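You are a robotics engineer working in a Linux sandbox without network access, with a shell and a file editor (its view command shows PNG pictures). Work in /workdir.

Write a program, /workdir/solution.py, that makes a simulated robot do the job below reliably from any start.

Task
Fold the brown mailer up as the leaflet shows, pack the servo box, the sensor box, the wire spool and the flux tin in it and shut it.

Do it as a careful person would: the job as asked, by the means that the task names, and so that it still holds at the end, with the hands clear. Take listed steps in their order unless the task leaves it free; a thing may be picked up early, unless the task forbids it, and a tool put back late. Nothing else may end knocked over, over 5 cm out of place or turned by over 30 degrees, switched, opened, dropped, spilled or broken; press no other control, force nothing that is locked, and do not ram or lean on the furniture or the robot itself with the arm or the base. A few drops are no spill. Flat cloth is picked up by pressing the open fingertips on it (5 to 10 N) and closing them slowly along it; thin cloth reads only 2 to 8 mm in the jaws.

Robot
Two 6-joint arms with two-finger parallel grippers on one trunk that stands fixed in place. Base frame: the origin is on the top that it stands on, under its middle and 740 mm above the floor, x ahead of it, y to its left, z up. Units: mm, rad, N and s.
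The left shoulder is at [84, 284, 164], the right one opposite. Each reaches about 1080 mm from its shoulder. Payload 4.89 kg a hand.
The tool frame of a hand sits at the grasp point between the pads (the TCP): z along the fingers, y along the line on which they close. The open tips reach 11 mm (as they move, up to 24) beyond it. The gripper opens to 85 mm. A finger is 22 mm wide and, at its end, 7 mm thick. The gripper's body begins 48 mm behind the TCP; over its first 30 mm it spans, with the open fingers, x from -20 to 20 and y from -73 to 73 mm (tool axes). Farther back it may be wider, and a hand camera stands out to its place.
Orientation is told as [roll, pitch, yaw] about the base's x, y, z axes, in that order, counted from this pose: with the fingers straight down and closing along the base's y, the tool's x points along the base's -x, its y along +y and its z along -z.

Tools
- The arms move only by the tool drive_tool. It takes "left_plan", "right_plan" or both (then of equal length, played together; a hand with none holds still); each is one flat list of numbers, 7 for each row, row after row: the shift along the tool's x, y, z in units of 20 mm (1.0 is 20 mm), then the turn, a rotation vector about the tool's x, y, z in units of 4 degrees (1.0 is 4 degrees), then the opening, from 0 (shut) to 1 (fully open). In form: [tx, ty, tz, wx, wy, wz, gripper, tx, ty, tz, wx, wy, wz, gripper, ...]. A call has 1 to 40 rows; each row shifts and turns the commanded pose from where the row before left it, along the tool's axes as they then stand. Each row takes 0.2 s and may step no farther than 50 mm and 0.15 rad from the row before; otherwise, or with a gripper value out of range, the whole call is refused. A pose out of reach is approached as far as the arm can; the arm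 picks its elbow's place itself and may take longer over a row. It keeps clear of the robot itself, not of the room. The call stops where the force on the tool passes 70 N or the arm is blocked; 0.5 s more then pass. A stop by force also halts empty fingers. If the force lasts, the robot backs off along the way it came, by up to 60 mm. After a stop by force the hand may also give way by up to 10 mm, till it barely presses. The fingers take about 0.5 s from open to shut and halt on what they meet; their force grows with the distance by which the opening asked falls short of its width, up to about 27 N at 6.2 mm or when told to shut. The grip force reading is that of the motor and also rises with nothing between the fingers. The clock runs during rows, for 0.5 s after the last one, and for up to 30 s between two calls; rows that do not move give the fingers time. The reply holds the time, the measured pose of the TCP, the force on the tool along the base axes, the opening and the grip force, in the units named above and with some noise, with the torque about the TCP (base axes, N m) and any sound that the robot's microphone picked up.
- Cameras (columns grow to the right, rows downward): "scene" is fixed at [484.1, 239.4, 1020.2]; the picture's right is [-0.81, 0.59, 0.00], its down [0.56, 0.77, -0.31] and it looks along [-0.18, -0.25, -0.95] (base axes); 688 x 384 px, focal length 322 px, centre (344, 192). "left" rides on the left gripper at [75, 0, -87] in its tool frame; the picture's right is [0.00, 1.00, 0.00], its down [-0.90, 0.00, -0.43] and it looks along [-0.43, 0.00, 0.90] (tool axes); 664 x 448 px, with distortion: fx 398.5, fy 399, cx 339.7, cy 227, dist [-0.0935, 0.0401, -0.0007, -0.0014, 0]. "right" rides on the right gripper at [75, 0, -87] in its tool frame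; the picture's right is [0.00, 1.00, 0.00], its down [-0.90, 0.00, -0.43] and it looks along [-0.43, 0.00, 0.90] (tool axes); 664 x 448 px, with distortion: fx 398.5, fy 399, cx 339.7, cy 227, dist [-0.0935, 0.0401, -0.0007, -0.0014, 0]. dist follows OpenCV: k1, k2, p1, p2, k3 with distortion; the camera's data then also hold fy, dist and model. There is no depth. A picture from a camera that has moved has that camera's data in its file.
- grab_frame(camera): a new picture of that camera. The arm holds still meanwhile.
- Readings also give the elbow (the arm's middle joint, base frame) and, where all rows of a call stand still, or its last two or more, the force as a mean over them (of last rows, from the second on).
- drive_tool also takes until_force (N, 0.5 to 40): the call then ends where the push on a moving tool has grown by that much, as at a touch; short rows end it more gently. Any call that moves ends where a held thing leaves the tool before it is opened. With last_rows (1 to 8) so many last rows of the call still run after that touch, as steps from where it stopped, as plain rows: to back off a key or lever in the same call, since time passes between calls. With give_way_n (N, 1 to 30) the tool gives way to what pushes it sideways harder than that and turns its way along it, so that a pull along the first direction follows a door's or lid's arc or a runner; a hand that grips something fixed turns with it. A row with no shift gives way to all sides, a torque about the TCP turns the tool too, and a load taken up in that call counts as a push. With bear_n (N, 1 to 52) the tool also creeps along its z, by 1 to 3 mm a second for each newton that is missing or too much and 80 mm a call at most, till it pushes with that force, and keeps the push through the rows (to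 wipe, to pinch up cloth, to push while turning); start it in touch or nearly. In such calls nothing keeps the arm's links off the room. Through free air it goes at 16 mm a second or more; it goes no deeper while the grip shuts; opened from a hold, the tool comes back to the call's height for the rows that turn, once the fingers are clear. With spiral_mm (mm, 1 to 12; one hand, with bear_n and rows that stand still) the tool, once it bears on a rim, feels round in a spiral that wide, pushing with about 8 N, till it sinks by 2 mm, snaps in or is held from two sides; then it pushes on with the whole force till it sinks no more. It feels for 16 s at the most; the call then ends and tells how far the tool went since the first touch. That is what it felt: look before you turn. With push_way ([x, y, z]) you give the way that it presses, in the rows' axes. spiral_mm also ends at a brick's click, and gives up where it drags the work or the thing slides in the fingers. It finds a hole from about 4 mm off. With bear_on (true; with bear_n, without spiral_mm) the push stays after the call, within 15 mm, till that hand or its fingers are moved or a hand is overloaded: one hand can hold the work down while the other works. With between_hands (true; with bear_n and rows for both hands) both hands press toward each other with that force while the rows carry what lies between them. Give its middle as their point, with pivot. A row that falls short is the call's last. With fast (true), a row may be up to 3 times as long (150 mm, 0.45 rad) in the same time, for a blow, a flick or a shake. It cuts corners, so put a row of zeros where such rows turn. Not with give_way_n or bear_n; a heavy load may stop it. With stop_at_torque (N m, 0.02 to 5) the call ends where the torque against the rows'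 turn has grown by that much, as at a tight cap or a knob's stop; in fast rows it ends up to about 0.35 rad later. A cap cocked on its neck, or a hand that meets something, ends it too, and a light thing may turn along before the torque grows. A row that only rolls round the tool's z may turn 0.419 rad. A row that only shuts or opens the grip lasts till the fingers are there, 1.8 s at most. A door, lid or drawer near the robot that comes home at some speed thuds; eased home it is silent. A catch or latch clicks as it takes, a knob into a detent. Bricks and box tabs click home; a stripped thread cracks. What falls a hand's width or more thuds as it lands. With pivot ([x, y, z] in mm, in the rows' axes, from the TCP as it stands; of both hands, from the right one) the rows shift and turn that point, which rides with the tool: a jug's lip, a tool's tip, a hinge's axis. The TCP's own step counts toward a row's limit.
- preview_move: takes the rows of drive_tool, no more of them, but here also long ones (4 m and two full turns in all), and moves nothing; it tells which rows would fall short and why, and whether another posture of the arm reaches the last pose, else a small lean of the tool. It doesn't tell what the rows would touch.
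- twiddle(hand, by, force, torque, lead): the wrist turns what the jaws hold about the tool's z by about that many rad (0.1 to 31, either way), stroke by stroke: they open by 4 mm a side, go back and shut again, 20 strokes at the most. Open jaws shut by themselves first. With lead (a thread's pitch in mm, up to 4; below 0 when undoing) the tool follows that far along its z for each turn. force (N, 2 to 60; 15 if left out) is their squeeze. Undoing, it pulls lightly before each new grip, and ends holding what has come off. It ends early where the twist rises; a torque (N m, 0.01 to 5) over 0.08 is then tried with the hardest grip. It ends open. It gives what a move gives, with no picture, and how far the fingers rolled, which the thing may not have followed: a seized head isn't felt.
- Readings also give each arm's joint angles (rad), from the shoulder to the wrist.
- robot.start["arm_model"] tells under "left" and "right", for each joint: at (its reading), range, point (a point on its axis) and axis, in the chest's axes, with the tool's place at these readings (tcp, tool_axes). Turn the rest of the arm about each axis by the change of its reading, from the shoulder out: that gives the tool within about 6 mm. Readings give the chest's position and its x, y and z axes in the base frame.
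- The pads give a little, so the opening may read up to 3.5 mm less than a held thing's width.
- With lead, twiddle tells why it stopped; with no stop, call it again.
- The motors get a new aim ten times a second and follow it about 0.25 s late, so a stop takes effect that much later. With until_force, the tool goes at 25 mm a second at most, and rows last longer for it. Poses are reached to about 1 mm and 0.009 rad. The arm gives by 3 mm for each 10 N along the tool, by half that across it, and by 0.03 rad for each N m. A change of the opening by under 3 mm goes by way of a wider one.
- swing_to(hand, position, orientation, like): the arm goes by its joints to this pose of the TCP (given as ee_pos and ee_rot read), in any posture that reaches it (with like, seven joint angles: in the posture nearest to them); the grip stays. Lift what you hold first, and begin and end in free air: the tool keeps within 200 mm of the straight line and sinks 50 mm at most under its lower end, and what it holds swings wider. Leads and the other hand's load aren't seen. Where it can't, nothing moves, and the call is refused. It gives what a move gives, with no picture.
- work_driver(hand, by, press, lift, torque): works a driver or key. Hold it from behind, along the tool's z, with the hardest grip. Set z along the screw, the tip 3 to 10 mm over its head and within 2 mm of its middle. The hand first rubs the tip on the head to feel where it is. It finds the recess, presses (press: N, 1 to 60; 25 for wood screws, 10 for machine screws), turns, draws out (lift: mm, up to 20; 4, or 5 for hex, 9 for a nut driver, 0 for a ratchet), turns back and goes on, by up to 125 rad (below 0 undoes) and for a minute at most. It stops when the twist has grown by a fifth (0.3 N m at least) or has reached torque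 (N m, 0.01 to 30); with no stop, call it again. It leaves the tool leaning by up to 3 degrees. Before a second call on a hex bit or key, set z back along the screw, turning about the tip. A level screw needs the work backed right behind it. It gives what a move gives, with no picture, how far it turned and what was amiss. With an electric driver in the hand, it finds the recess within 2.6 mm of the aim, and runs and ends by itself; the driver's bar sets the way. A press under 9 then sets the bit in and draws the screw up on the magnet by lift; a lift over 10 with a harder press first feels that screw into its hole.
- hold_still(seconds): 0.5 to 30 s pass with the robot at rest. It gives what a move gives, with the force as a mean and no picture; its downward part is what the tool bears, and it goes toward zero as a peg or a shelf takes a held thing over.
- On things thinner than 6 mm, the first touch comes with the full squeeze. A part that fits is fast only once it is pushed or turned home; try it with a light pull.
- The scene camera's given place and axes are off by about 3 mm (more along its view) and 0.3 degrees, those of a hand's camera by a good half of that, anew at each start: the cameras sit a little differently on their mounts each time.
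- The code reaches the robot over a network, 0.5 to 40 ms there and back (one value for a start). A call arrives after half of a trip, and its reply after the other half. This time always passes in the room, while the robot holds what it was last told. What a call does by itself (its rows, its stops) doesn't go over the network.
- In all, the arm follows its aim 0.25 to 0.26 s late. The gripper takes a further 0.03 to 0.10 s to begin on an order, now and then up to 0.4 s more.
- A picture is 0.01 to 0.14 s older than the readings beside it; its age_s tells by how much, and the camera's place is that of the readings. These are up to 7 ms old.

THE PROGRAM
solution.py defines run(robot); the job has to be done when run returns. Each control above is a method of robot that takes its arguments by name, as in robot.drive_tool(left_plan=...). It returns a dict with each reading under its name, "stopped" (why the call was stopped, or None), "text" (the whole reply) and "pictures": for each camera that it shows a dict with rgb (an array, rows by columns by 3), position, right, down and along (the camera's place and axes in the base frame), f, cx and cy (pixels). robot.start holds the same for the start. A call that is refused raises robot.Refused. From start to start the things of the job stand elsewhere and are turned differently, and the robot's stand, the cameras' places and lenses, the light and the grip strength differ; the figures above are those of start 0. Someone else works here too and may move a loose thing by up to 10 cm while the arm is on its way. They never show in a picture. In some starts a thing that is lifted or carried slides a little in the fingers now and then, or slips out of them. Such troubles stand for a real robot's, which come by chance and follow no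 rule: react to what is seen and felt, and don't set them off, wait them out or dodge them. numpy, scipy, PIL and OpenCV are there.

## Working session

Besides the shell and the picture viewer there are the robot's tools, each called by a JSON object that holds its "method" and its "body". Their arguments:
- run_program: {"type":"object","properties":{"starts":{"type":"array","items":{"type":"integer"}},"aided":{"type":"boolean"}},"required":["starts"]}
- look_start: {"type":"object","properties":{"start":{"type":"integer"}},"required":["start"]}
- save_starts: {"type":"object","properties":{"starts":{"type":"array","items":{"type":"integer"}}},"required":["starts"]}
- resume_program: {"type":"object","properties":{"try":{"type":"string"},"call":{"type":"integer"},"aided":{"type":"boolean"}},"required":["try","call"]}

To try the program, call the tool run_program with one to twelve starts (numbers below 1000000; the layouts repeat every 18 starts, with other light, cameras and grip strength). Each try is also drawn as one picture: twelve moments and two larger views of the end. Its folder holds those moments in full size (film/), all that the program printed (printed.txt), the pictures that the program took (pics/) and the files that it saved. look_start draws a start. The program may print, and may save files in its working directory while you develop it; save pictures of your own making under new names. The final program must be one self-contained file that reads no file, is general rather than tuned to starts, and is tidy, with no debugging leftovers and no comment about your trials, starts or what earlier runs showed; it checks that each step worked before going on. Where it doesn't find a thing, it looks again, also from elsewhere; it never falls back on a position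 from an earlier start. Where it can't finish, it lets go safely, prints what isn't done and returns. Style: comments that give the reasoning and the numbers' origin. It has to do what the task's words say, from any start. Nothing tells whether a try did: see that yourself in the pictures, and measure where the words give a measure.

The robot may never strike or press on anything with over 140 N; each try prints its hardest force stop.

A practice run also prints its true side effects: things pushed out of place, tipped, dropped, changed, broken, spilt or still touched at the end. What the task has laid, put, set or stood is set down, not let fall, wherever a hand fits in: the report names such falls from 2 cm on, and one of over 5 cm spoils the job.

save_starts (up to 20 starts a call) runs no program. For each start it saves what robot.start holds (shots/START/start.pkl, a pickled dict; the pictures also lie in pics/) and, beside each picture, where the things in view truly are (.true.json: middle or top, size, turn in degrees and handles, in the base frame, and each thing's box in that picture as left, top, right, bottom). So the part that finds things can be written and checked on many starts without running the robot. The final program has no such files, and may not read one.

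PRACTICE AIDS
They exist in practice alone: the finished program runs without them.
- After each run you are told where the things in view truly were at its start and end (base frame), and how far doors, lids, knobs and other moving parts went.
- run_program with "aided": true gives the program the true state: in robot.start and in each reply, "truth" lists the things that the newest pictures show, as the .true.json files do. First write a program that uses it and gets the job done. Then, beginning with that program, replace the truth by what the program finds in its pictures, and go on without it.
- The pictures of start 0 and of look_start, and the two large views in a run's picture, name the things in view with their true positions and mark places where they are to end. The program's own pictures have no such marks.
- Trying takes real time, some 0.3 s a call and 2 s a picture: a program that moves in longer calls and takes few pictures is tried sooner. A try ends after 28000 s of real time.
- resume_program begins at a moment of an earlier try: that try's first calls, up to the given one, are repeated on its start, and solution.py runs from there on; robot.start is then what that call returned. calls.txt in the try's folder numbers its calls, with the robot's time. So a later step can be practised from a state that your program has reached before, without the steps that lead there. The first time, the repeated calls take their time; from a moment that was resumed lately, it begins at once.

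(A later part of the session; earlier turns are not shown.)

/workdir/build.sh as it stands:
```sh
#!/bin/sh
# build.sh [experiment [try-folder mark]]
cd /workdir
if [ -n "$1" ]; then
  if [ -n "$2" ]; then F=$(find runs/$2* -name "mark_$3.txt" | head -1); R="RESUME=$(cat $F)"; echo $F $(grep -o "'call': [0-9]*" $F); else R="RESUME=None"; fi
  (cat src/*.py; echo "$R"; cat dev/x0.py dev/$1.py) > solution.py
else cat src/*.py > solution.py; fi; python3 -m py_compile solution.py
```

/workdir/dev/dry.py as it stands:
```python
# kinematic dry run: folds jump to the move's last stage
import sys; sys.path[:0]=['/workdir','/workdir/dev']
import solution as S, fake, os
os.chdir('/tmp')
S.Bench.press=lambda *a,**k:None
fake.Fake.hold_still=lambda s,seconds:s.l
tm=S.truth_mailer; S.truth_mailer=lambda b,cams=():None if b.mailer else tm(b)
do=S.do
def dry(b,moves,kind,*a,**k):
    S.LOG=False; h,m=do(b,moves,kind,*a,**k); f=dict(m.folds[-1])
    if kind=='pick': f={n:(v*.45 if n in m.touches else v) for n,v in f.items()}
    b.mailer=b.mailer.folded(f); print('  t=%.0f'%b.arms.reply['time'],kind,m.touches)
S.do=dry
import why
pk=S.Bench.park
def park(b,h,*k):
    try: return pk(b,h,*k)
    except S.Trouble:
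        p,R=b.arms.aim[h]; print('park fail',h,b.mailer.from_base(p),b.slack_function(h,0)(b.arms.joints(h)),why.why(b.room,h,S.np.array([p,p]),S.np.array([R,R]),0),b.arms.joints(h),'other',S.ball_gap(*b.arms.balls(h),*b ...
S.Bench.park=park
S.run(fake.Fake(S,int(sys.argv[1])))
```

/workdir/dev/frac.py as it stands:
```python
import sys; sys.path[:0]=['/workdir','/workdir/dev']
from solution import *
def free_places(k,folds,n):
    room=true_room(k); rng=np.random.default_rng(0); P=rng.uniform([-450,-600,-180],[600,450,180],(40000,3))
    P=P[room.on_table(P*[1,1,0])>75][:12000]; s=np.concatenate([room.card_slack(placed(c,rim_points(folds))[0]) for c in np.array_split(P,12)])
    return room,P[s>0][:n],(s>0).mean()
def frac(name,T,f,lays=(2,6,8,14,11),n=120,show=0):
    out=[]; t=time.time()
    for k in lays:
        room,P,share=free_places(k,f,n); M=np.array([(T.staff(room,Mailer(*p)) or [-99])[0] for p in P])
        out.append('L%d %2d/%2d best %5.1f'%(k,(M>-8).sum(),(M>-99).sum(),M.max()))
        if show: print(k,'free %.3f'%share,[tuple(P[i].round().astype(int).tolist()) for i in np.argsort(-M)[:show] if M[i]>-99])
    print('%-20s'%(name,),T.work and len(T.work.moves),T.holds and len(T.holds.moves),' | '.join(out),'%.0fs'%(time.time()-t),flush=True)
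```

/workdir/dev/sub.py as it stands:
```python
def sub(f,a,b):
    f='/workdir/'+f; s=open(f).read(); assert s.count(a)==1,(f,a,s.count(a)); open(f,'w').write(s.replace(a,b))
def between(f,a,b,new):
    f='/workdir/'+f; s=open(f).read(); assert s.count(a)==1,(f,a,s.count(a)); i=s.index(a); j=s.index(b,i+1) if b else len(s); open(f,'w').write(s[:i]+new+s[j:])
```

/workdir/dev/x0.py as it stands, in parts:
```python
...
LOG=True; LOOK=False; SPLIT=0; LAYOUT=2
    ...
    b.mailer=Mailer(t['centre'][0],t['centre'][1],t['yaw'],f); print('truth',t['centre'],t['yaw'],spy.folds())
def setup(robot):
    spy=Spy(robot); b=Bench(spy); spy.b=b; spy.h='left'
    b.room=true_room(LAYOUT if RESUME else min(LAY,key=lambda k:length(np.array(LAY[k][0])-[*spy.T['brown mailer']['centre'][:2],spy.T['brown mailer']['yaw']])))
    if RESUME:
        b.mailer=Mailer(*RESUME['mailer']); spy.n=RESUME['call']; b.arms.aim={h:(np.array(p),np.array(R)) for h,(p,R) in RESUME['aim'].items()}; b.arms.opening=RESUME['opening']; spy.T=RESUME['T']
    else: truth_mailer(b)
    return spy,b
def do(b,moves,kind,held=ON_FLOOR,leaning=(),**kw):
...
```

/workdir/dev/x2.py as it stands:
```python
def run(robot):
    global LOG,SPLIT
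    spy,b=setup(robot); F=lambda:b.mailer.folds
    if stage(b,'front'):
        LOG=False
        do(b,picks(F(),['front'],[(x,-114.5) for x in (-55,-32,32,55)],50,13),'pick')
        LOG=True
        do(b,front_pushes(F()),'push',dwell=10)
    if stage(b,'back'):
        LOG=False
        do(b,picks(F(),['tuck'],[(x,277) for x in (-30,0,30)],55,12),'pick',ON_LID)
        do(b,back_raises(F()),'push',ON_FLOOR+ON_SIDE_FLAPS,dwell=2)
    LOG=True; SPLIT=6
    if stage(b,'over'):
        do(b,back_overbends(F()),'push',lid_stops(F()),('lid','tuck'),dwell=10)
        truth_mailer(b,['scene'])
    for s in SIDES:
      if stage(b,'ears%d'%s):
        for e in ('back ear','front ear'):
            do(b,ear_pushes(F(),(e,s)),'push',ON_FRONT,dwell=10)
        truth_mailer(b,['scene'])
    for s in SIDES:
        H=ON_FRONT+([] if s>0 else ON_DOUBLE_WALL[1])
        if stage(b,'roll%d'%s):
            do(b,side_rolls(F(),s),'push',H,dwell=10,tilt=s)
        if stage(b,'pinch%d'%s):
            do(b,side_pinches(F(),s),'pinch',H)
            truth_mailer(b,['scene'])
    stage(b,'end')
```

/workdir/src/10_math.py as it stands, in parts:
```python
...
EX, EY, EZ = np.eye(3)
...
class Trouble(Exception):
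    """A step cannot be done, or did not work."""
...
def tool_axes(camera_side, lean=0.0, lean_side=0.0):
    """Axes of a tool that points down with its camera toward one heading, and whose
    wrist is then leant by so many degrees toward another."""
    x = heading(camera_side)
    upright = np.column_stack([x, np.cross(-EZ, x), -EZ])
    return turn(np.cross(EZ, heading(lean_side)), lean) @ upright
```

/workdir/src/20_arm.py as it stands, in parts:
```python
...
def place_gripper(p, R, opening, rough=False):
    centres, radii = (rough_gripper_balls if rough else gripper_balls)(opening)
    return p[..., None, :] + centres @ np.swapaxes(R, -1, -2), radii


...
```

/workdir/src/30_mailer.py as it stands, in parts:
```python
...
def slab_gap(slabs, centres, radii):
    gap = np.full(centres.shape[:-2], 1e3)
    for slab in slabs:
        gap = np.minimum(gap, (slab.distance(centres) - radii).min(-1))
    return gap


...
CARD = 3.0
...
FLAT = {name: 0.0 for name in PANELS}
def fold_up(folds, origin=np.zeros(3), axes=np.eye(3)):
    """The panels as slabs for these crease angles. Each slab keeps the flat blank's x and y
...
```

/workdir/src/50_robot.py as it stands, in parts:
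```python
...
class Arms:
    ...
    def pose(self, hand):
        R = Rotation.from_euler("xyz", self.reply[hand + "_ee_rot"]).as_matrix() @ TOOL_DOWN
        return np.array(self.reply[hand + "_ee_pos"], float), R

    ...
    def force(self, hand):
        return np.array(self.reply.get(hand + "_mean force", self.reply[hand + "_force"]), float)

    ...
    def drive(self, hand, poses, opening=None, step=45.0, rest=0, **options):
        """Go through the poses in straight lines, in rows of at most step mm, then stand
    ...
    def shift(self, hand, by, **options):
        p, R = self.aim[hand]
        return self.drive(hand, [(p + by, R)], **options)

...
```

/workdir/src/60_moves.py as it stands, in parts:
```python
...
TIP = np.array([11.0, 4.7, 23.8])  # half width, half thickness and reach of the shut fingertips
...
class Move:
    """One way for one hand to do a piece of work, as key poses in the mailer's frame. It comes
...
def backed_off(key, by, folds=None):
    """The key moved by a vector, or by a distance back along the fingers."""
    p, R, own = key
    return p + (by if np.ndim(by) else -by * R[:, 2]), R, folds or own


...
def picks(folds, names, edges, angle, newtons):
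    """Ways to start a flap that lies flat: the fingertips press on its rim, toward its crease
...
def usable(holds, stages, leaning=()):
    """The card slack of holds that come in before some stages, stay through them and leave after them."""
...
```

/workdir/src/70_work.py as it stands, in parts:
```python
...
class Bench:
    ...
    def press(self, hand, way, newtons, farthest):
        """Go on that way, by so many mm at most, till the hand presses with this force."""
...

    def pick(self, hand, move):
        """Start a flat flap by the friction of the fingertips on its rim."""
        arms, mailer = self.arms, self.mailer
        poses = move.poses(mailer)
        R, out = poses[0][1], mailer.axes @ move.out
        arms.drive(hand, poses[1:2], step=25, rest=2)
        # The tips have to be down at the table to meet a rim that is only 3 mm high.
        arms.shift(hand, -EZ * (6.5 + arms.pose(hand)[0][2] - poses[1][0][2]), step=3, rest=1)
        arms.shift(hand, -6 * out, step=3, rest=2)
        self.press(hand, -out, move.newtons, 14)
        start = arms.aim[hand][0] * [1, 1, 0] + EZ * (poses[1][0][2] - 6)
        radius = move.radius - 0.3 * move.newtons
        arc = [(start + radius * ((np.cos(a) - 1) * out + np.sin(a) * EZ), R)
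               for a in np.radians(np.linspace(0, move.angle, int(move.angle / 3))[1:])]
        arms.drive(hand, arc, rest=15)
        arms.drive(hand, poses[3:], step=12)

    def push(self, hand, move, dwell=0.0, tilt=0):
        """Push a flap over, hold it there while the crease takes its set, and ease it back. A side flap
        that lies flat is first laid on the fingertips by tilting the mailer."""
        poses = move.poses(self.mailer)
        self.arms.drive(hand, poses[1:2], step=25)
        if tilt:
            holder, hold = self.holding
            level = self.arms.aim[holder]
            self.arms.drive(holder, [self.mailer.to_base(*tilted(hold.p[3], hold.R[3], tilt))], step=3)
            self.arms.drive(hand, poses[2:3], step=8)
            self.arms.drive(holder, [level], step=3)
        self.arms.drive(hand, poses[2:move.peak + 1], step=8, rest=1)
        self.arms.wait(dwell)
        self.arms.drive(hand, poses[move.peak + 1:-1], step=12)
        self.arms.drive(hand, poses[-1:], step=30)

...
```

{"method": "run_program", "body": {"starts": [2], "aided": true}}

```text
start 2: the program crashed; ended at 124 s after 56 calls; force stops 0; side effects: mailer lid is still touched; picture: runs/025_start2/film.png
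truly, at the start (base frame, mm): brown mailer middle [323.0, -148.0, 2.0], turned 96.0 degrees; servo box middle [182.0, 310.0, 17.0], turned -95.0 degrees; brown mailer inside top [319.0, -149.0, 3.0], turned 96.0 degrees; sensor box middle [282.0, 203.0, 17.0], turned -105.0 degrees; wire spool middle [168.0, 221.0, 17.0], turned -99.0 degrees; flux tin middle [296.0, 292.0, 17.0], turned -79.0 degrees; packing board middle [234.0, 256.0, 4.0], turned -99.0 degrees; brown mailer right front ear middle [395.0, -26.0, 2.0], turned to -0.0 degrees (shut 90.0, open 0.0); brown mailer front wall middle [408.0, -140.0, 2.0], turned to -0.0 degrees (shut 90.0, open 0.0); brown mailer left front ear middle [418.0, -254.0, 2.0], turned to -0.0 degrees (shut 90.0, open 0.0); brown mailer right outer wall middle [311.0, -26.0, 2.0], turned to -0.0 degrees (shut 90.0, open 0.0); brown mailer right wall top middle [308.0, 6.0, 2.0], turned to 0.0 degrees (shut 90.0, open 0.0); brown mailer right inner wall middle [305.0, 38.0, 2.0], turned to 0.0 degrees (shut 90.0, open 0.0); brown mailer left outer wall middle [335.0, -270.0, 2.0], turned to -0.0 degrees (shut 90.0, open 0.0); brown mailer left wall top middle [338.0, -302.0, 2.0], turned to 0.0 degrees (shut 90.0, open 0.0); brown mailer right back ear middle [228.0, -42.0, 2.0], turned to 0.0 degrees (shut 90.0, open 0.0)
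truly, at the end (base frame, mm): brown mailer middle [323.0, -147.0, 2.0], turned 96.0 degrees; servo box middle [182.0, 310.0, 17.0], turned -95.0 degrees; brown mailer inside top [319.0, -148.0, 3.0], turned 96.0 degrees; sensor box middle [282.0, 203.0, 17.0], turned -105.0 degrees; wire spool middle [168.0, 221.0, 17.0], turned -99.0 degrees; flux tin middle [296.0, 292.0, 17.0], turned -79.0 degrees; brown mailer lid middle [154.0, -164.0, 1.0], turned to 0.0 degrees (shut 90.0, open 0.0); brown mailer left lid wing middle [164.0, -267.0, 2.0], turned to 0.2 degrees (shut 90.0, open 0.0); brown mailer tuck flap middle [74.0, -173.0, 2.0], turned to 0.1 degrees (shut 90.0, open 0.0); brown mailer back wall middle [237.0, -156.0, 2.0], turned to -0.0 degrees (shut 90.0, open 0.0); brown mailer left back ear middle [251.0, -270.0, 2.0], turned to 0.1 degrees (shut 90.0, open 0.0); brown mailer right lid wing middle [142.0, -62.0, 2.0], turned to 0.1 degrees (shut 90.0, open 0.0); brown mailer right back ear middle [227.0, -42.0, 2.0], turned to 0.1 degrees (shut 90.0, open 0.0); brown mailer left outer wall middle [335.0, -269.0, 2.0], turned to 0.0 degrees (shut 90.0, open 0.0); brown mailer left wall top middle [338.0, -301.0, 2.0], turned to -0.0 degrees (shut 90.0, open 0.0); mailer leaflet middle [-176.0, -100.0, 133.0], turned 89.0 degrees
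truly, parts that move: brown mailer right front ear turns from 90 (shut) to 0 (open) degrees: -0 at the start, -24.2 to -0 on the way, -10.2 at the end; brown mailer front wall turns from 90 (shut) to 0 (open) degrees: -0 at the start, -0 to 145 on the way, 86 at the end; brown mailer left front ear turns from 90 (shut) to 0 (open) degrees: -0 at the start, -24.2 to -0 on the way, -10.2 at the end; brown mailer right outer wall turns from 90 (shut) to 0 (open) degrees: -0 at the start, -0 to -0 on the way, 0 at the end; brown mailer right wall top turns from 90 (shut) to 0 (open) degrees: 0 at the start, 0 to 0 on the way, -0 at the end; brown mailer right inner wall turns from 90 (shut) to 0 (open) degrees: 0 at the start, 0 to 0 on the way, -0 at the end; brown mailer left outer wall turns from 90 (shut) to 0 (open) degrees: -0 at the start, -0 to 0.1 on the way, 0 at the end; brown mailer left wall top turns from 90 (shut) to 0 (open) degrees: 0 at the start, 0 to 0 on the way, -0 at the end
truth [323.0, -148.0, 2.0] 96.0 
== STAGE front 1
task 0.4s 0.5s (0.0, 'left', array([  55. , -105.9,   68.8]), array([   0.,    0., -100.]), (array([27., 28., 23.]), array([   0.,    0., -100.])))
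truth [323.0, -148.0, 2.0] 96.0 
truth [323.0, -148.0, 2.0] 96.0 front=24
task 0.3s 0.3s (0.0, 'left', array([  50. , -123.7,   33.9]), array([ -0. ,  25.9, -96.6]), (array([-54.,  28.,  23.]), array([   0.,    0., -100.])))
truth [323.0, -148.0, 2.0] 96.0 front=24
 #30 l t56 [  51.  -141.4   34.5] F [-0.3 -0.2  0.8] w0.0 front=24 H [-1.2  5.4 30.1] [0. 0.] 96.0   
 #31 l t61 [ 48.6 -38.7  49.6] F [-3.  -2.5 13.8] w0.0 front=142 fe+=-15 fe-=-15 H [-1.6  4.4 30.3] [0. 0.] 96.0   
 #32 l t72 [ 49.  -38.   47.7] F [-2.6 -2.1 10.8] w0.0 front=145 fe+=-24 fe-=-24 H [-1.1  5.  29.8] [0. 0.] 96.0   
 #33 l t74 [ 50.4 -92.3  68.9] F [-0.8 -0.8 -0.3] w0.0 front=86 fe+=-10 fe-=-10 H [-0.5  4.4 30.8] [0. 0.] 96.0   
 #34 l t75 [  50.2 -112.1  138.5] F [ 0.3  1.  -0.8] w0.0 front=86 fe+=-10 fe-=-10 H [-2.6  4.3 29.5] [0. 0.] 96.0   
truth [323.0, -148.0, 2.0] 96.0 front=86 fe+=-10 fe-=-10
== STAGE back 39
task 0.1s 0.6s (-2.0, 'right', array([  4.9, 266.7,  68.2]), array([-20.8,   0. , -97.8]), (array([-30. , 174.8,  25.2]), array([  0. ,  25.9, -96.6])))
truth [322.0, -147.0, 2.0] 96.0 front?=86 fe+?=-10 fe-?=-10
truth [323.0, -147.0, 2.0] 96.0 front?=86 fe+?=-10 fe-?=-10
task 0.2s 8.7s None
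Traceback (most recent call last):
  File "solution.py", line 1285, in run
    do(b,back_raises(F()),'push',ON_FLOOR+ON_SIDE_FLAPS,dwell=2)
    ~~^^^^^^^^^^^^^^^^^^^^^^^^^^^^^^^^^^^^^^^^^^^^^^^^^^^^^^^^^^
  File "solution.py", line 1260, in do
    hand,move=b.prepare(task); truth_mailer(b,[hand] if LOOK else []); spy.log=LOG
              ~~~~~~~~~^^^^^^
  File "solution.py", line 1139, in prepare
    raise Trouble("the hands cannot get at the mailer")
<run_path>.Trouble: the hands cannot get at the mailer
```

```bash
cd /workdir; python3 - <<'E'
import sys; sys.path.insert(0,'dev')
from sub import *
sub('dev/x2.py','''        LOG=False
        do(b,picks(F(),['tuck']''','''        LOG=True; SPLIT=4
        do(b,picks(F(),['tuck']''')
sub('dev/x2.py','''        do(b,back_raises''','''        return
        do(b,back_raises''')
E
./build.sh x2 025 back
```

```text
runs/025_start2/mark_back.txt 'call': 39
```

{"method": "resume_program", "body": {"try": "runs/025_start2", "call": 39, "aided": true}}

```text
start 2: the program ran to its end; ended at 134 s after 31 calls; force stops 0; side effects: mailer lid is still touched; picture: runs/026_start2/film.png
truly, at the start (base frame, mm): brown mailer middle [323.0, -148.0, 2.0], turned 96.0 degrees; servo box middle [182.0, 310.0, 17.0], turned -95.0 degrees; brown mailer inside top [319.0, -149.0, 3.0], turned 96.0 degrees; sensor box middle [282.0, 203.0, 17.0], turned -105.0 degrees; wire spool middle [168.0, 221.0, 17.0], turned -99.0 degrees; flux tin middle [296.0, 292.0, 17.0], turned -79.0 degrees; packing board middle [234.0, 256.0, 4.0], turned -99.0 degrees; brown mailer right front ear middle [395.0, -26.0, 2.0], turned to -0.0 degrees (shut 90.0, open 0.0); brown mailer front wall middle [408.0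, -140.0, 2.0], turned to -0.0 degrees (shut 90.0, open 0.0); brown mailer left front ear middle [418.0, -254.0, 2.0], turned to -0.0 degrees (shut 90.0, open 0.0); brown mailer right outer wall middle [311.0, -26.0, 2.0], turned to -0.0 degrees (shut 90.0, open 0.0); brown mailer right wall top middle [308.0, 6.0, 2.0], turned to 0.0 degrees (shut 90.0, open 0.0); brown mailer right inner wall middle [305.0, 38.0, 2.0], turned to 0.0 degrees (shut 90.0, open 0.0); brown mailer left outer wall middle [335.0, -270.0, 2.0], turned to -0.0 degrees (shut 90.0, open 0.0); brown mailer left wall top middle [338.0, -302.0, 2.0], turned to 0.0 degrees (shut 90.0, open 0.0); brown mailer right back ear middle [228.0, -42.0, 2.0], turned to 0.0 degrees (shut 90.0, open 0.0)
truly, at the end (base frame, mm): brown mailer middle [323.0, -147.0, 2.0], turned 96.0 degrees; servo box middle [182.0, 310.0, 17.0], turned -95.0 degrees; brown mailer inside top [319.0, -148.0, 3.0], turned 96.0 degrees; sensor box middle [282.0, 203.0, 17.0], turned -105.0 degrees; wire spool middle [168.0, 221.0, 17.0], turned -99.0 degrees; flux tin middle [296.0, 292.0, 17.0], turned -79.0 degrees; brown mailer lid middle [154.0, -164.0, 1.0], turned to 0.0 degrees (shut 90.0, open 0.0); brown mailer left lid wing middle [164.0, -267.0, 2.0], turned to 0.3 degrees (shut 90.0, open 0.0); brown mailer tuck flap middle [77.0, -172.0, 13.0], turned to 27.2 degrees (shut 90.0, open 0.0); brown mailer back wall middle [238.0, -156.0, 2.0], turned to -0.1 degrees (shut 90.0, open 0.0); brown mailer left back ear middle [251.0, -270.0, 2.0], turned to 0.1 degrees (shut 90.0, open 0.0); brown mailer right lid wing middle [143.0, -61.0, 2.0], turned to 0.2 degrees (shut 90.0, open 0.0); brown mailer right back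 ear middle [228.0, -41.0, 2.0], turned to 0.1 degrees (shut 90.0, open 0.0); brown mailer left outer wall middle [335.0, -269.0, 2.0], turned to 0.0 degrees (shut 90.0, open 0.0); mailer leaflet middle [-176.0, -100.0, 133.0], turned 89.0 degrees; brown mailer left wall top middle [338.0, -301.0, 2.0], turned to -0.0 degrees (shut 90.0, open 0.0)
truly, parts that move: brown mailer right front ear turns from 90 (shut) to 0 (open) degrees: -0 at the start, -25.3 to -0 on the way, -11.1 at the end; brown mailer front wall turns from 90 (shut) to 0 (open) degrees: -0 at the start, -0 to 145.4 on the way, 86.2 at the end; brown mailer left front ear turns from 90 (shut) to 0 (open) degrees: -0 at the start, -25.3 to -0 on the way, -11.1 at the end; brown mailer right outer wall turns from 90 (shut) to 0 (open) degrees: -0 at the start, -0 to -0 on the way, 0 at the end; brown mailer right wall top turns from 90 (shut) to 0 (open) degrees: 0 at the start, 0 to 0 on the way, -0 at the end; brown mailer right inner wall turns from 90 (shut) to 0 (open) degrees: 0 at the start, 0 to 0 on the way, -0 at the end; brown mailer left outer wall turns from 90 (shut) to 0 (open) degrees: -0 at the start, -0 to 0.1 on the way, 0 at the end; brown mailer left wall top turns from 90 (shut) to 0 (open) degrees: 0 at the start, 0 to 0 on the way, -0 at the end
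86 fe+?=-11 fe-?=-11 H [ 3.2  0.4 29.3] [0. 0.] 96.0   
 #51 r t112 [  5.8 293.   24.2] F [ 0.3 -0.   1.5] w0.1 front?=86 fe+?=-11 fe-?=-11 H [ 3.9  0.4 28.7] [0. 0.] 96.0   
 #52 r t114 [  5.4 287.8  24.3] F [ 0.2 -0.1  0.1] w0.1 front?=86 fe+?=-11 fe-?=-11 H [ 2.9  0.9 30.7] [0. 0.] 96.0   
 #53 r t114 [  5.4 287.8  24.4] F [-0.1  0.1  0.2] w0.1 front?=86 fe+?=-11 fe-?=-11 H [ 3.2  0.7 29.3] [0. 0.] 96.0   
 #54 r t115 [  4.8 287.3  24.8] F [1.  5.1 0.7] w0.1 front?=86 fe+?=-11 fe-?=-11 H [ 3.9  0.1 28.8] [0. 0.] 96.0   
 #55 r t116 [  4.8 287.3  24.8] F [0.8 4.6 0.5] w0.1 front?=86 fe+?=-11 fe-?=-11 H [ 3.6  0.5 29. ] [0. 0.] 96.0   
 #56 r t118 [  4.6 287.2  24.8] F [2.9 7.5 0.5] w0.1 front?=86 fe+?=-11 fe-?=-11 H [ 3.1 -0.4 29.7] [0. 0.] 96.0   
 #57 r t119 [  4.7 287.1  24.8] F [ 1.2 10.   0.5] w0.1 front?=86 fe+?=-11 fe-?=-11 H [ 3.7  0.3 29.3] [0. 0.] 96.0   
 #58 r t120 [  4.8 287.1  24.7] F [-3.2  9.6  2.5] w0.1 front?=86 fe+?=-11 fe-?=-11 H [ 3.1  0.3 29. ] [0. 0.] 96.0   
 #59 r t121 [  4.9 286.9  24.8] F [-1.  11.9  1.9] w0.1 front?=86 fe+?=-11 fe-?=-11 H [ 3.4 -0.6 28.7] [-1.   0.1] 96.0   
 #60 r t122 [  5.1 284.9  34.2] F [ 0.7 11.7  0.3] w0.1 front?=86 tuck=10 fe+?=-11 fe-?=-11 H [ 2.8 -0.5 28.9] [-1.   0.1] 96.0   
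 #61 r t124 [  5.2 281.6  44.5] F [-0.2 15.3  1.2] w0.1 front?=86 tuck=22 fe+?=-11 fe-?=-11 H [ 3.6 -3.2 27.5] [-1.1 -0.9] 96.0   
 #62 r t125 [  5.3 275.4  55.5] F [-2.6 12.4  5.1] w0.1 front?=86 tuck=36 fe+?=-11 fe-?=-11 H [ 3.9 -2.8 28.1] [-1.1 -0.9] 96.0   
 #63 r t126 [  5.3 267.2  64.6] F [-3.1 10.8  6.3] w0.1 front?=86 tuck=50 fe+?=-11 fe-?=-11 H [ 4.2 -3.2 27.9] [-1.1 -0.9] 96.0   
 #64 r t128 [  5.3 265.2  65.9] F [-3.9 10.1  6.8] w0.1 front?=86 tuck=53 fe+?=-11 fe-?=-11 H [ 3.3 -3.8 27.8] [-1.1 -0.9] 96.0   
 #65 r t129 [  5.4 265.2  66. ] F [-4.2  9.8  6.7] w0.1 front?=86 tuck=53 fe+?=-11 fe-?=-11 H [ 3.6 -3.8 28.1] [-1.1 -0.9] 96.0   
 #66 r t130 [  5.4 265.1  66. ] F [-4.1  9.2  6.8] w0.1 front?=86 tuck=53 fe+?=-11 fe-?=-11 H [ 3.9 -2.9 29. ] [-1.1 -0.9] 96.0   
 #67 r t132 [  5.4 265.1  66. ] F [-4.2  9.2  6.8] w0.1 front?=86 tuck=53 fe+?=-11 fe-?=-11 H [ 3.3 -3.1 28.2] [-1.1 -0.9] 96.0   
 #68 r t133 [  5.2 295.1  78.4] F [-0.4  1.2 -0.1] w0.1 front?=86 tuck=27 fe+?=-11 fe-?=-11 H [ 3.7 -3.6 27.7] [-1.1 -0.9] 96.0   
 #69 r t134 [  5.9 295.5 108.6] F [ 0.  -0.9 -0.1] w0.1 front?=86 tuck=27 fe+?=-11 fe-?=-11 H [ 3.9 -3.4 27.8] [-1.1 -0.9] 96.0   
truth [323.0, -147.0, 2.0] 96.0 front?=86 tuck=27 fe+?=-11 fe-?=-11
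```

```bash
cd /workdir; python3 - <<'E'
import sys; sys.path.insert(0,'dev')
from sub import *
between('src/70_work.py','    def pick(','    def push(','''    def pick(self, hand, move):
        """Start a flat flap by the friction of the fingertips on its rim."""
        arms, mailer = self.arms, self.mailer
        poses = move.poses(mailer)
        (above, R), out = poses[1], mailer.axes @ move.out
        for newtons in move.newtons + np.array([0, 2, 4]):
            arms.drive(hand, poses[1:2], step=25, rest=2)
            # The tips have to bear lightly on the table to meet a rim that is only 3 mm high.
            arms.shift(hand, -EZ * (7.5 + arms.pose(hand)[0][2] - above[2]), step=3, rest=1)
            arms.shift(hand, -6 * out, step=3, rest=2)
            self.press(hand, -out, newtons, 16)
            start = arms.aim[hand][0] * [1, 1, 0] + EZ * (above[2] - 6)
            radius = move.radius - 0.3 * newtons
            angles = np.radians(np.r_[0:6:1.5, 6:move.angle:3, move.angle])
            arms.drive(hand, [(start + radius * ((np.cos(a) - 1) * out + np.sin(a) * EZ), R) for a in angles], rest=15)
            lifted = arms.force(hand) @ out > 4
            arms.drive(hand, poses[3:], step=12)
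            if lifted:
                return
        raise Trouble("the flap keeps slipping off the fingertips")

''')
sub('dev/x2.py','''        LOG=True; SPLIT=4
        do(b,picks(F(),['tuck']''','''        LOG=True; SPLIT=0
        do(b,picks(F(),['tuck']''')
sub('dev/x2.py','''        return
        do(b,back_raises''','''        LOG=False
        do(b,back_raises''')
sub('dev/x0.py','''def setup(robot):
''','''def setup(robot):
    import builtins; f=open('log.txt','w'); global print
    def print(*a): builtins.print(*a,file=f,flush=True)
''')
sub('dev/dry.py',"os.chdir('/tmp')","os.chdir('/tmp'); S.open=lambda n,m:sys.stdout if n=='log.txt' else open(n,m)")
E
./build.sh x2 025 back
```

```text
runs/025_start2/mark_back.txt 'call': 39
```

{"method": "resume_program", "body": {"try": "runs/025_start2", "call": 39, "aided": true}}

```text
start 2: the program crashed; ended at 289 s after 88 calls; force stops 1, the hardest at 70 N; side effects: mailer is still touched; mailer back is still touched; mailer lid is still touched; mailer flap is still touched; picture: runs/027_start2/film.png
truly, at the start (base frame, mm): brown mailer middle [323.0, -148.0, 2.0], turned 96.0 degrees; servo box middle [182.0, 310.0, 17.0], turned -95.0 degrees; brown mailer inside top [319.0, -149.0, 3.0], turned 96.0 degrees; sensor box middle [282.0, 203.0, 17.0], turned -105.0 degrees; wire spool middle [168.0, 221.0, 17.0], turned -99.0 degrees; flux tin middle [296.0, 292.0, 17.0], turned -79.0 degrees; packing board middle [234.0, 256.0, 4.0], turned -99.0 degrees; brown mailer right front ear middle [395.0, -26.0, 2.0], turned to -0.0 degrees (shut 90.0, open 0.0); brown mailer front wall middle [408.0, -140.0, 2.0], turned to -0.0 degrees (shut 90.0, open 0.0); brown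 mailer left front ear middle [418.0, -254.0, 2.0], turned to -0.0 degrees (shut 90.0, open 0.0); brown mailer right outer wall middle [311.0, -26.0, 2.0], turned to -0.0 degrees (shut 90.0, open 0.0); brown mailer right wall top middle [308.0, 6.0, 2.0], turned to 0.0 degrees (shut 90.0, open 0.0); brown mailer right inner wall middle [305.0, 38.0, 2.0], turned to 0.0 degrees (shut 90.0, open 0.0); brown mailer left outer wall middle [335.0, -270.0, 2.0], turned to -0.0 degrees (shut 90.0, open 0.0); brown mailer left wall top middle [338.0, -302.0, 2.0], turned to 0.0 degrees (shut 90.0, open 0.0); brown mailer right back ear middle [228.0, -42.0, 2.0], turned to 0.0 degrees (shut 90.0, open 0.0)
truly, at the end (base frame, mm): brown mailer middle [297.0, -147.0, 2.0], turned -122.0 degrees; servo box middle [182.0, 310.0, 17.0], turned -95.0 degrees; brown mailer inside top [300.0, -149.0, 3.0], turned -122.0 degrees; sensor box middle [282.0, 203.0, 17.0], turned -105.0 degrees; wire spool middle [168.0, 221.0, 17.0], turned -99.0 degrees; flux tin middle [296.0, 292.0, 17.0], turned -79.0 degrees; brown mailer back wall middle [328.0, -166.0, 22.0], turned to 134.5 degrees (shut 90.0, open 0.0); brown mailer lid middle [317.0, -160.0, 97.0], turned to -53.1 degrees (shut 90.0, open 0.0); brown mailer front wall middle [247.0, -116.0, 30.0], turned to 86.1 degrees (shut 90.0, open 0.0); brown mailer right outer wall middle [232.0, -251.0, 2.0], turned to 0.7 degrees (shut 90.0, open 0.0); brown mailer right back ear middle [268.0, -264.0, 22.0], turned to -1.0 degrees (shut 90.0, open 0.0); brown mailer left back ear middle [390.0, -69.0, 22.0], turned to -1.0 degrees (shut 90.0, open 0.0); brown mailer left lid wing middle [372.0, -72.0, 98.0], turned to 0.3 degrees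 (shut 90.0, open 0.0); brown mailer right front ear middle [183.0, -211.0, 29.0], turned to -10.9 degrees (shut 90.0, open 0.0); brown mailer right lid wing middle [263.0, -247.0, 98.0], turned to 0.1 degrees (shut 90.0, open 0.0); brown mailer left outer wall middle [362.0, -43.0, 2.0], turned to 0.7 degrees (shut 90.0, open 0.0)
truly, parts that move: brown mailer right front ear turns from 90 (shut) to 0 (open) degrees: -0 at the start, -11.1 to -0 on the way, -10.9 at the end; brown mailer front wall turns from 90 (shut) to 0 (open) degrees: -0 at the start, -0 to 90 on the way, 86.1 at the end; brown mailer left front ear turns from 90 (shut) to 0 (open) degrees: -0 at the start, -11.1 to -0 on the way, -11 at the end; brown mailer right outer wall turns from 90 (shut) to 0 (open) degrees: -0 at the start, -0 to 0.7 on the way, 0.7 at the end; brown mailer right wall top turns from 90 (shut) to 0 (open) degrees: 0 at the start, -0.1 to 0 on the way, -0.1 at the end; brown mailer right inner wall turns from 90 (shut) to 0 (open) degrees: 0 at the start, 0 to 0 on the way, -0 at the end; brown mailer left outer wall turns from 90 (shut) to 0 (open) degrees: -0 at the start, -0.1 to 0.7 on the way, 0.7 at the end; brown mailer left wall top turns from 90 (shut) to 0 (open) degrees: 0 at the start, -0.7 to 0 on the way, -0.7 at the end
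Traceback (most recent call last):
  File "solution.py", line 1295, in run
    do(b,back_overbends(F()),'push',lid_stops(F()),('lid','tuck'),dwell=10)
    ~~^^^^^^^^^^^^^^^^^^^^^^^^^^^^^^^^^^^^^^^^^^^^^^^^^^^^^^^^^^^^^^^^^^^^^
  File "solution.py", line 1267, in do
    getattr(b,kind)(hand,move,**kw); spy.log=False
    ~~~~~~~~~~~~~~~^^^^^^^^^^^^^^^^
  File "solution.py", line 1181, in push
    self.arms.drive(hand, poses[2:move.peak + 1], step=8, rest=1)
    ~~~~~~~~~~~~~~~^^^^^^^^^^^^^^^^^^^^^^^^^^^^^^^^^^^^^^^^^^^^^^
  File "solution.py", line 483, in drive
    raise Trouble(f"the {hand} arm did not get through: {stopped or 'it fell short'}")
<run_path>.Trouble: the right arm did not get through: stopped in row 2 (left hand): the force on the tool passed its limit at 70 N (the readings are from after the stop); the commanded pose is now the measured one
```

```bash
cd /workdir; ls runs/027_start2; cut -c1-230 runs/027_start2/log.txt | sed 's/fe[+-]?*=-1[01] //g'
```

```text
calls.txt
film
film.png
log.txt
mark_over.txt
pics
printed.txt
solution.py
== STAGE back 39
task 0.3s 1.0s (-2.0, 'right', array([  4.9, 266.7,  68.2]), array([-20.8,   0. , -97.8]), (array([-30. , 174.8,  25.2]), array([  0. ,  25.9, -96.6])))
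truth [322.0, -146.0, 2.0] 96.0 front?=86 fe-?=-11
 #49 r t111 [  4.4 294.9  28.4] F [ 0.4 -0.  -0.3] w0.0 front?=86 H [ 4.   0.7 28.2] [0. 0.] 96.0   
 #50 r t112 [  6.2 294.4  24.3] F [0.5 0.9 3.7] w0.0 front?=86 H [ 3.6  1.1 28. ] [0. 0.] 96.0   
 #51 r t114 [  6.4 288.3  24.1] F [-1.   4.5  8.2] w0.0 front?=86 H [ 3.3  1.7 28.7] [0. 0.] 96.0   
 #52 r t115 [  6.5 287.7  24.1] F [-0.8  4.5  7.7] w0.0 front?=86 H [ 3.5  0.5 28.6] [0. 0.] 96.0   
 #53 r t116 [  6.5 287.2  24.2] F [-0.3  4.8  4.7] w0.0 front?=86 H [ 3.9  1.1 28.2] [0. 0.] 96.0   
 #54 r t117 [  6.5 287.2  24.4] F [ 4.5 10.9  4.3] w0.0 front?=86 H [ 2.4  1.1 28.5] [0. 0.] 96.0   
 #55 r t125 [  6.2 264.   65.2] F [-0.1 -0.1  0.1] w0.0 front?=86 tuck=2 H [ 2.7 -0.6 28.5] [0. 0.] 96.0   
 #56 r t127 [  5.5 294.5 108.1] F [0.4 0.6 0. ] w0.0 front?=86 tuck=2 H [ 3.1 -0.5 28.1] [0. 0.] 96.0   
 #57 r t129 [  5.1 294.2  28.2] F [ 0.6  0.2 -0.4] w0.0 front?=86 tuck=2 H [ 3.   0.1 28.5] [0. 0.] 96.0   
 #58 r t130 [  6.5 294.6  24.3] F [-0.2  0.2  3.5] w0.0 front?=86 tuck=2 H [ 3.4 -0.5 27.1] [0. 0.] 96.0   
 #59 r t131 [  6.5 288.1  24.2] F [-0.5 -0.4  0.3] w0.0 front?=86 tuck=2 H [ 3.6 -1.4 28.4] [0. 0.] 96.0   
 #60 r t133 [  6.6 286.9  24.3] F [-0.4  1.8  3.5] w0.0 front?=86 tuck=2 H [ 3.4 -0.5 28. ] [0. 0.] 96.0   
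 #61 r t134 [  6.6 286.4  24.4] F [1.  9.4 1.5] w0.0 front?=86 tuck=2 H [ 3.2 -0.3 27.3] [0. 0.] 96.0   
 #62 r t135 [  6.4 286.2  24.3] F [ 3.  11.8  1.2] w0.0 front?=86 tuck=2 H [ 3.3 -2.2 28.3] [0. 0.] 96.0   
 #63 r t136 [  6.4 286.2  24.3] F [ 3.2 11.3  0.9] w0.0 front?=86 tuck=2 H [ 2.9 -1.2 27.9] [-1.   0.1] 96.0   
 #64 r t137 [  6.4 285.7  24.4] F [ 1.7 13.4  1.6] w0.0 front?=86 tuck=2 H [ 3.2 -3.7 28.4] [-1.1 -0.9] 96.0   
 #65 r t145 [  6.9 262.7  64.6] F [-0.6  6.7  3.7] w0.0 front?=86 tuck=57 H [ 2.9 -3.1 28.2] [-1.1 -0.9] 96.0   
 #66 r t147 [  5.8 295.4 108.2] F [ 0.  -0.5 -0.1] w0.0 front?=86 tuck=29 H [ 3.  -4.5 28.3] [-1.1 -0.9] 96.0   
truth [323.0, -147.0, 2.0] 96.0 front=86 tuck=29 fe-?=-11
slid [ 323. -147.   96.] [ 298. -197.  -44.]
truth [298.0, -197.0, 2.0] -44.0 front=89 tuck?=29 fe-=-11
task 0.7s 46.9s (-0.8, 'left', array([ -0. , 282.1,  34.3]), array([   0.,    0., -100.]), (array([-185.,  -10.,   23.]), array([   0.,    0., -100.])))
truth [298.0, -197.0, 2.0] -44.0 front=86 tuck=29 fe-=-11
truth [298.0, -197.0, 2.0] -44.0 front=86 back=42 lid=0 tuck=29 t-=0 i-=0
== STAGE over 97
slid [ 298. -197.  -44.] [ 298. -147. -124.]
truth [299.0, -148.0, 2.0] -124.0 front=90 back=38 lid?=0 tuck?=29 t-=0 i-=0
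task 0.4s 42.0s (-2.6, 'right', array([-35. , 210.8, 169.3]), array([ -0. , -42.3, -90.6]), (array([40. , -9.4, 25.8]), array([  0. ,  46.9, -88.3])))
truth [300.0, -149.0, 2.0] -124.0 front=86 back=38 tuck=29 t-?=0 i-?=0
 #116 r t272 [-35.1 227.  170.3] F [0.2 0.  0.2] w0.0 front=86 back=38 tuck=29 t-?=0 i-?=0 H [ -1.6 -10.   28.8] [0. 0.] -124.0   
 #117 r t273 [-35.  191.9 179.7] F [-0.6 -0.   0.1] w0.0 front=86 back=49 lid=0 tuck=29 t-?=0 i-?=0 H [-1.1 -9.1 27.7] [0. 0.] -124.0   
 #118 r t275 [-35.2 155.5 201. ] F [ 0.8  0.6 -0.7] w0.0 front=86 back=60 lid=2 tuck=29 t-?=0 i-?=0 H [-1.3 -9.  27.5] [0. 0.] -124.0   
 #119 r t277 [-35.4 112.6 214.4] F [-0.5  0.6 -0.6] w0.0 front=86 back=71 lid=4 tuck=29 t-?=0 i-?=0 H [-1.4 -8.9 26.6] [0. 0.] -124.0   
 #120 r t278 [-36.3  68.5 217. ] F [-0.   0.2 -0.3] w0.0 front=86 back=83 lid=6 tuck=30 t-?=0 i-?=0 H [-2.1 -9.  28.2] [0. 0.] -124.0   
 #121 r t280 [-35.9  24.5 211.2] F [-0.6  0.2 -0.2] w0.0 front=86 back=94 lid=7 tuck=32 t-?=0 i-?=0 H [-1.9 -9.2 28.1] [0. 0.] -124.0   
 #122 r t282 [-35.1  49.4 177.9] F [-1.2  2.9  3. ] w0.0 front=86 back=94 lid=8 tuck=29 t-?=0 i-?=0 H [-1.8 -8.  27.1] [0. 0.] -124.0   
 #123 r t283 [-35.6  56.3 148.5] F [-0.5  2.1  1.3] w0.0 front=86 back=96 lid=5 tuck=29 t-?=0 i-?=0 H [-1.1 -7.5 28.4] [0. 0.] -124.0   
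 #124 r t285 [-36.3  65.3 102.9] F [-1.4  2.2  0.8] w0.0 front=86 back=98 lid=2 tuck=29 t-?=0 i-?=0 H [-1.  -5.6 26.6] [0. 0.] -124.0   
 #125 r t287 [-36.   65.7  61.3] F [2.9 8.  3.9] w0.0 front=86 back=106 lid=-10 tuck?=29 t-?=0 i-?=0 H [-0.9 -6.  27.2] [0. 0.] -124.0   
 #126 r t288 [-35.9  43.9  48. ] F [ 1.1 14.3  7.3] w0.0 front=86 back=137 lid=-56 tuck?=29 be+=-4 be-=-4 t-?=0 i-?=0 H [-1.8 -7.3 27.4] [0. 0.] -123.0   
 #127 r t289 [-36.1  43.2  48.9] F [0.2 2.6 6.9] w0.0 front=86 back=134 lid=-53 tuck?=29 be+=-1 o+=0 be-=-1 o-=0 t-?=0 i-?=0 H [-0.3 -2.   0.5] [ 0.  -3.6] -122.0  stopped in row 2 (left hand): the force on the to
```

View /workdir/runs/027_start2/film.png

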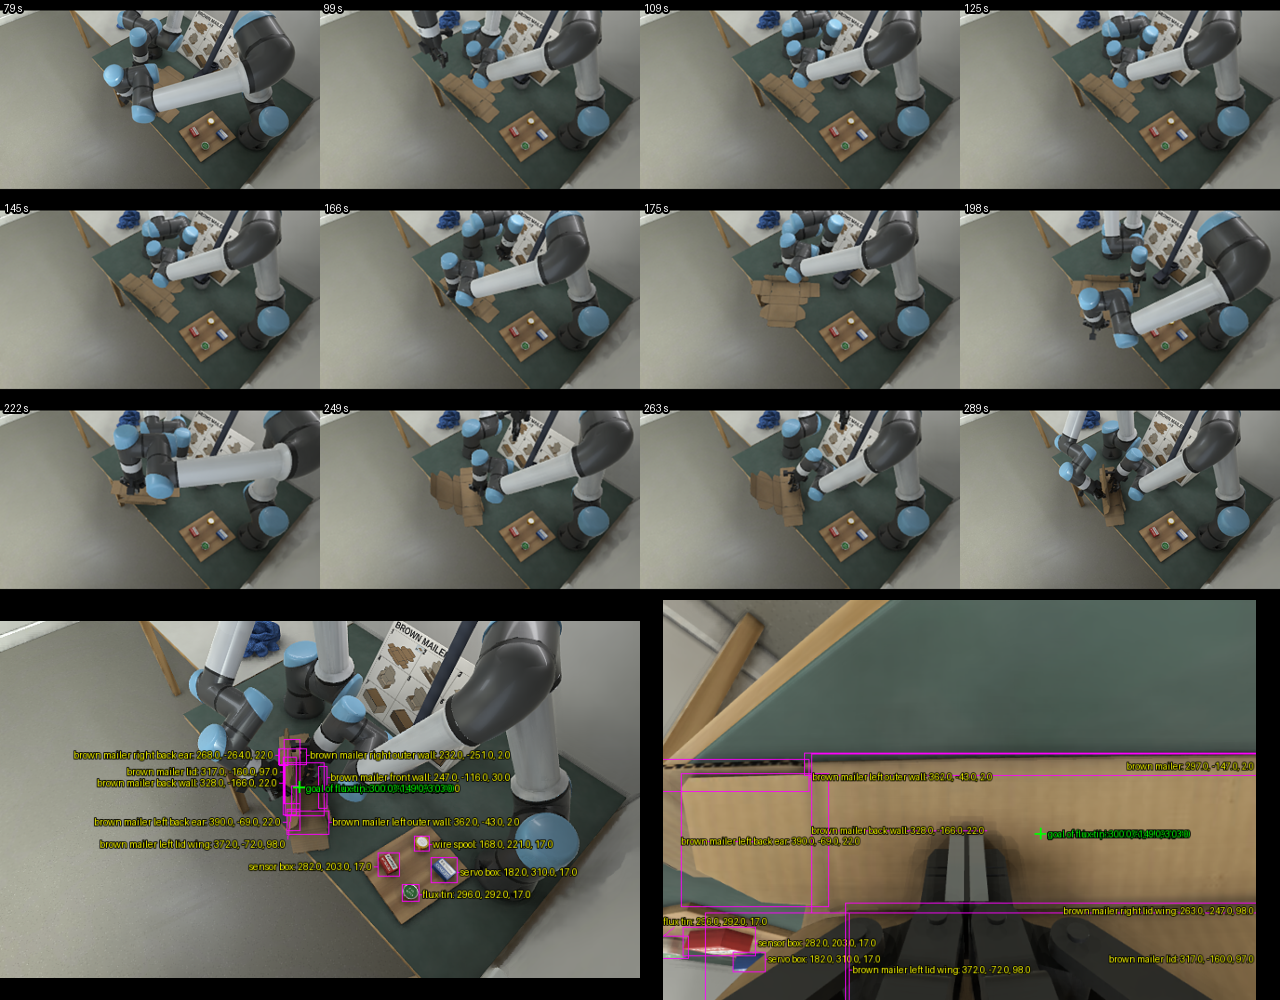

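```bash
cd /workdir; cat > dev/f3.py <<'E'
from frac import *
f={**FLAT,'front':88,'tuck':29,'back':40,('front ear',1):-14,('front ear',-1):-14}
H=[]
for y,side,lean,op in itertools.product((-28,-14,0,14),range(0,360,30),(0,10,20,30,40),(0,)):
    R=tool_axes(side,lean,-90); tips=np.array([0,y,CARD+TIP[:2]@np.abs(R[2,:2])]); key=tips-TIP[2]*R[:,2],R,None; above=backed_off(key,8*EZ)
    H.append(Move([backed_off(above,90),backed_off(above,30),above,key],op,y=y,side=side,lean=lean))
ok=usable(H,[f,{**f,'back':88,'lid':-30}])
for h,o in zip(H,ok):
    if o<=0: continue
    B=place_gripper(h.p[3],h.R[3],0); out=[]
    for back in (130,150):
      for st in range(60,150,2):
        s=fold_up({**f,'back':back,'lid':st-back})
        if slab_gap([s[n] for n in ('lid','tuck','back')],*B)<0: break
      out.append(st)
    if out[1]>=88: print((h.y,h.side,h.lean,round(o),out),end=' ')
E
cd dev; export OMP_NUM_THREADS=1 OPENBLAS_NUM_THREADS=1; python3 f3.py
```

```text
(-14, 270, 20, 2, [100, 90]) (0, 270, 30, 1, [104, 96]) 
```

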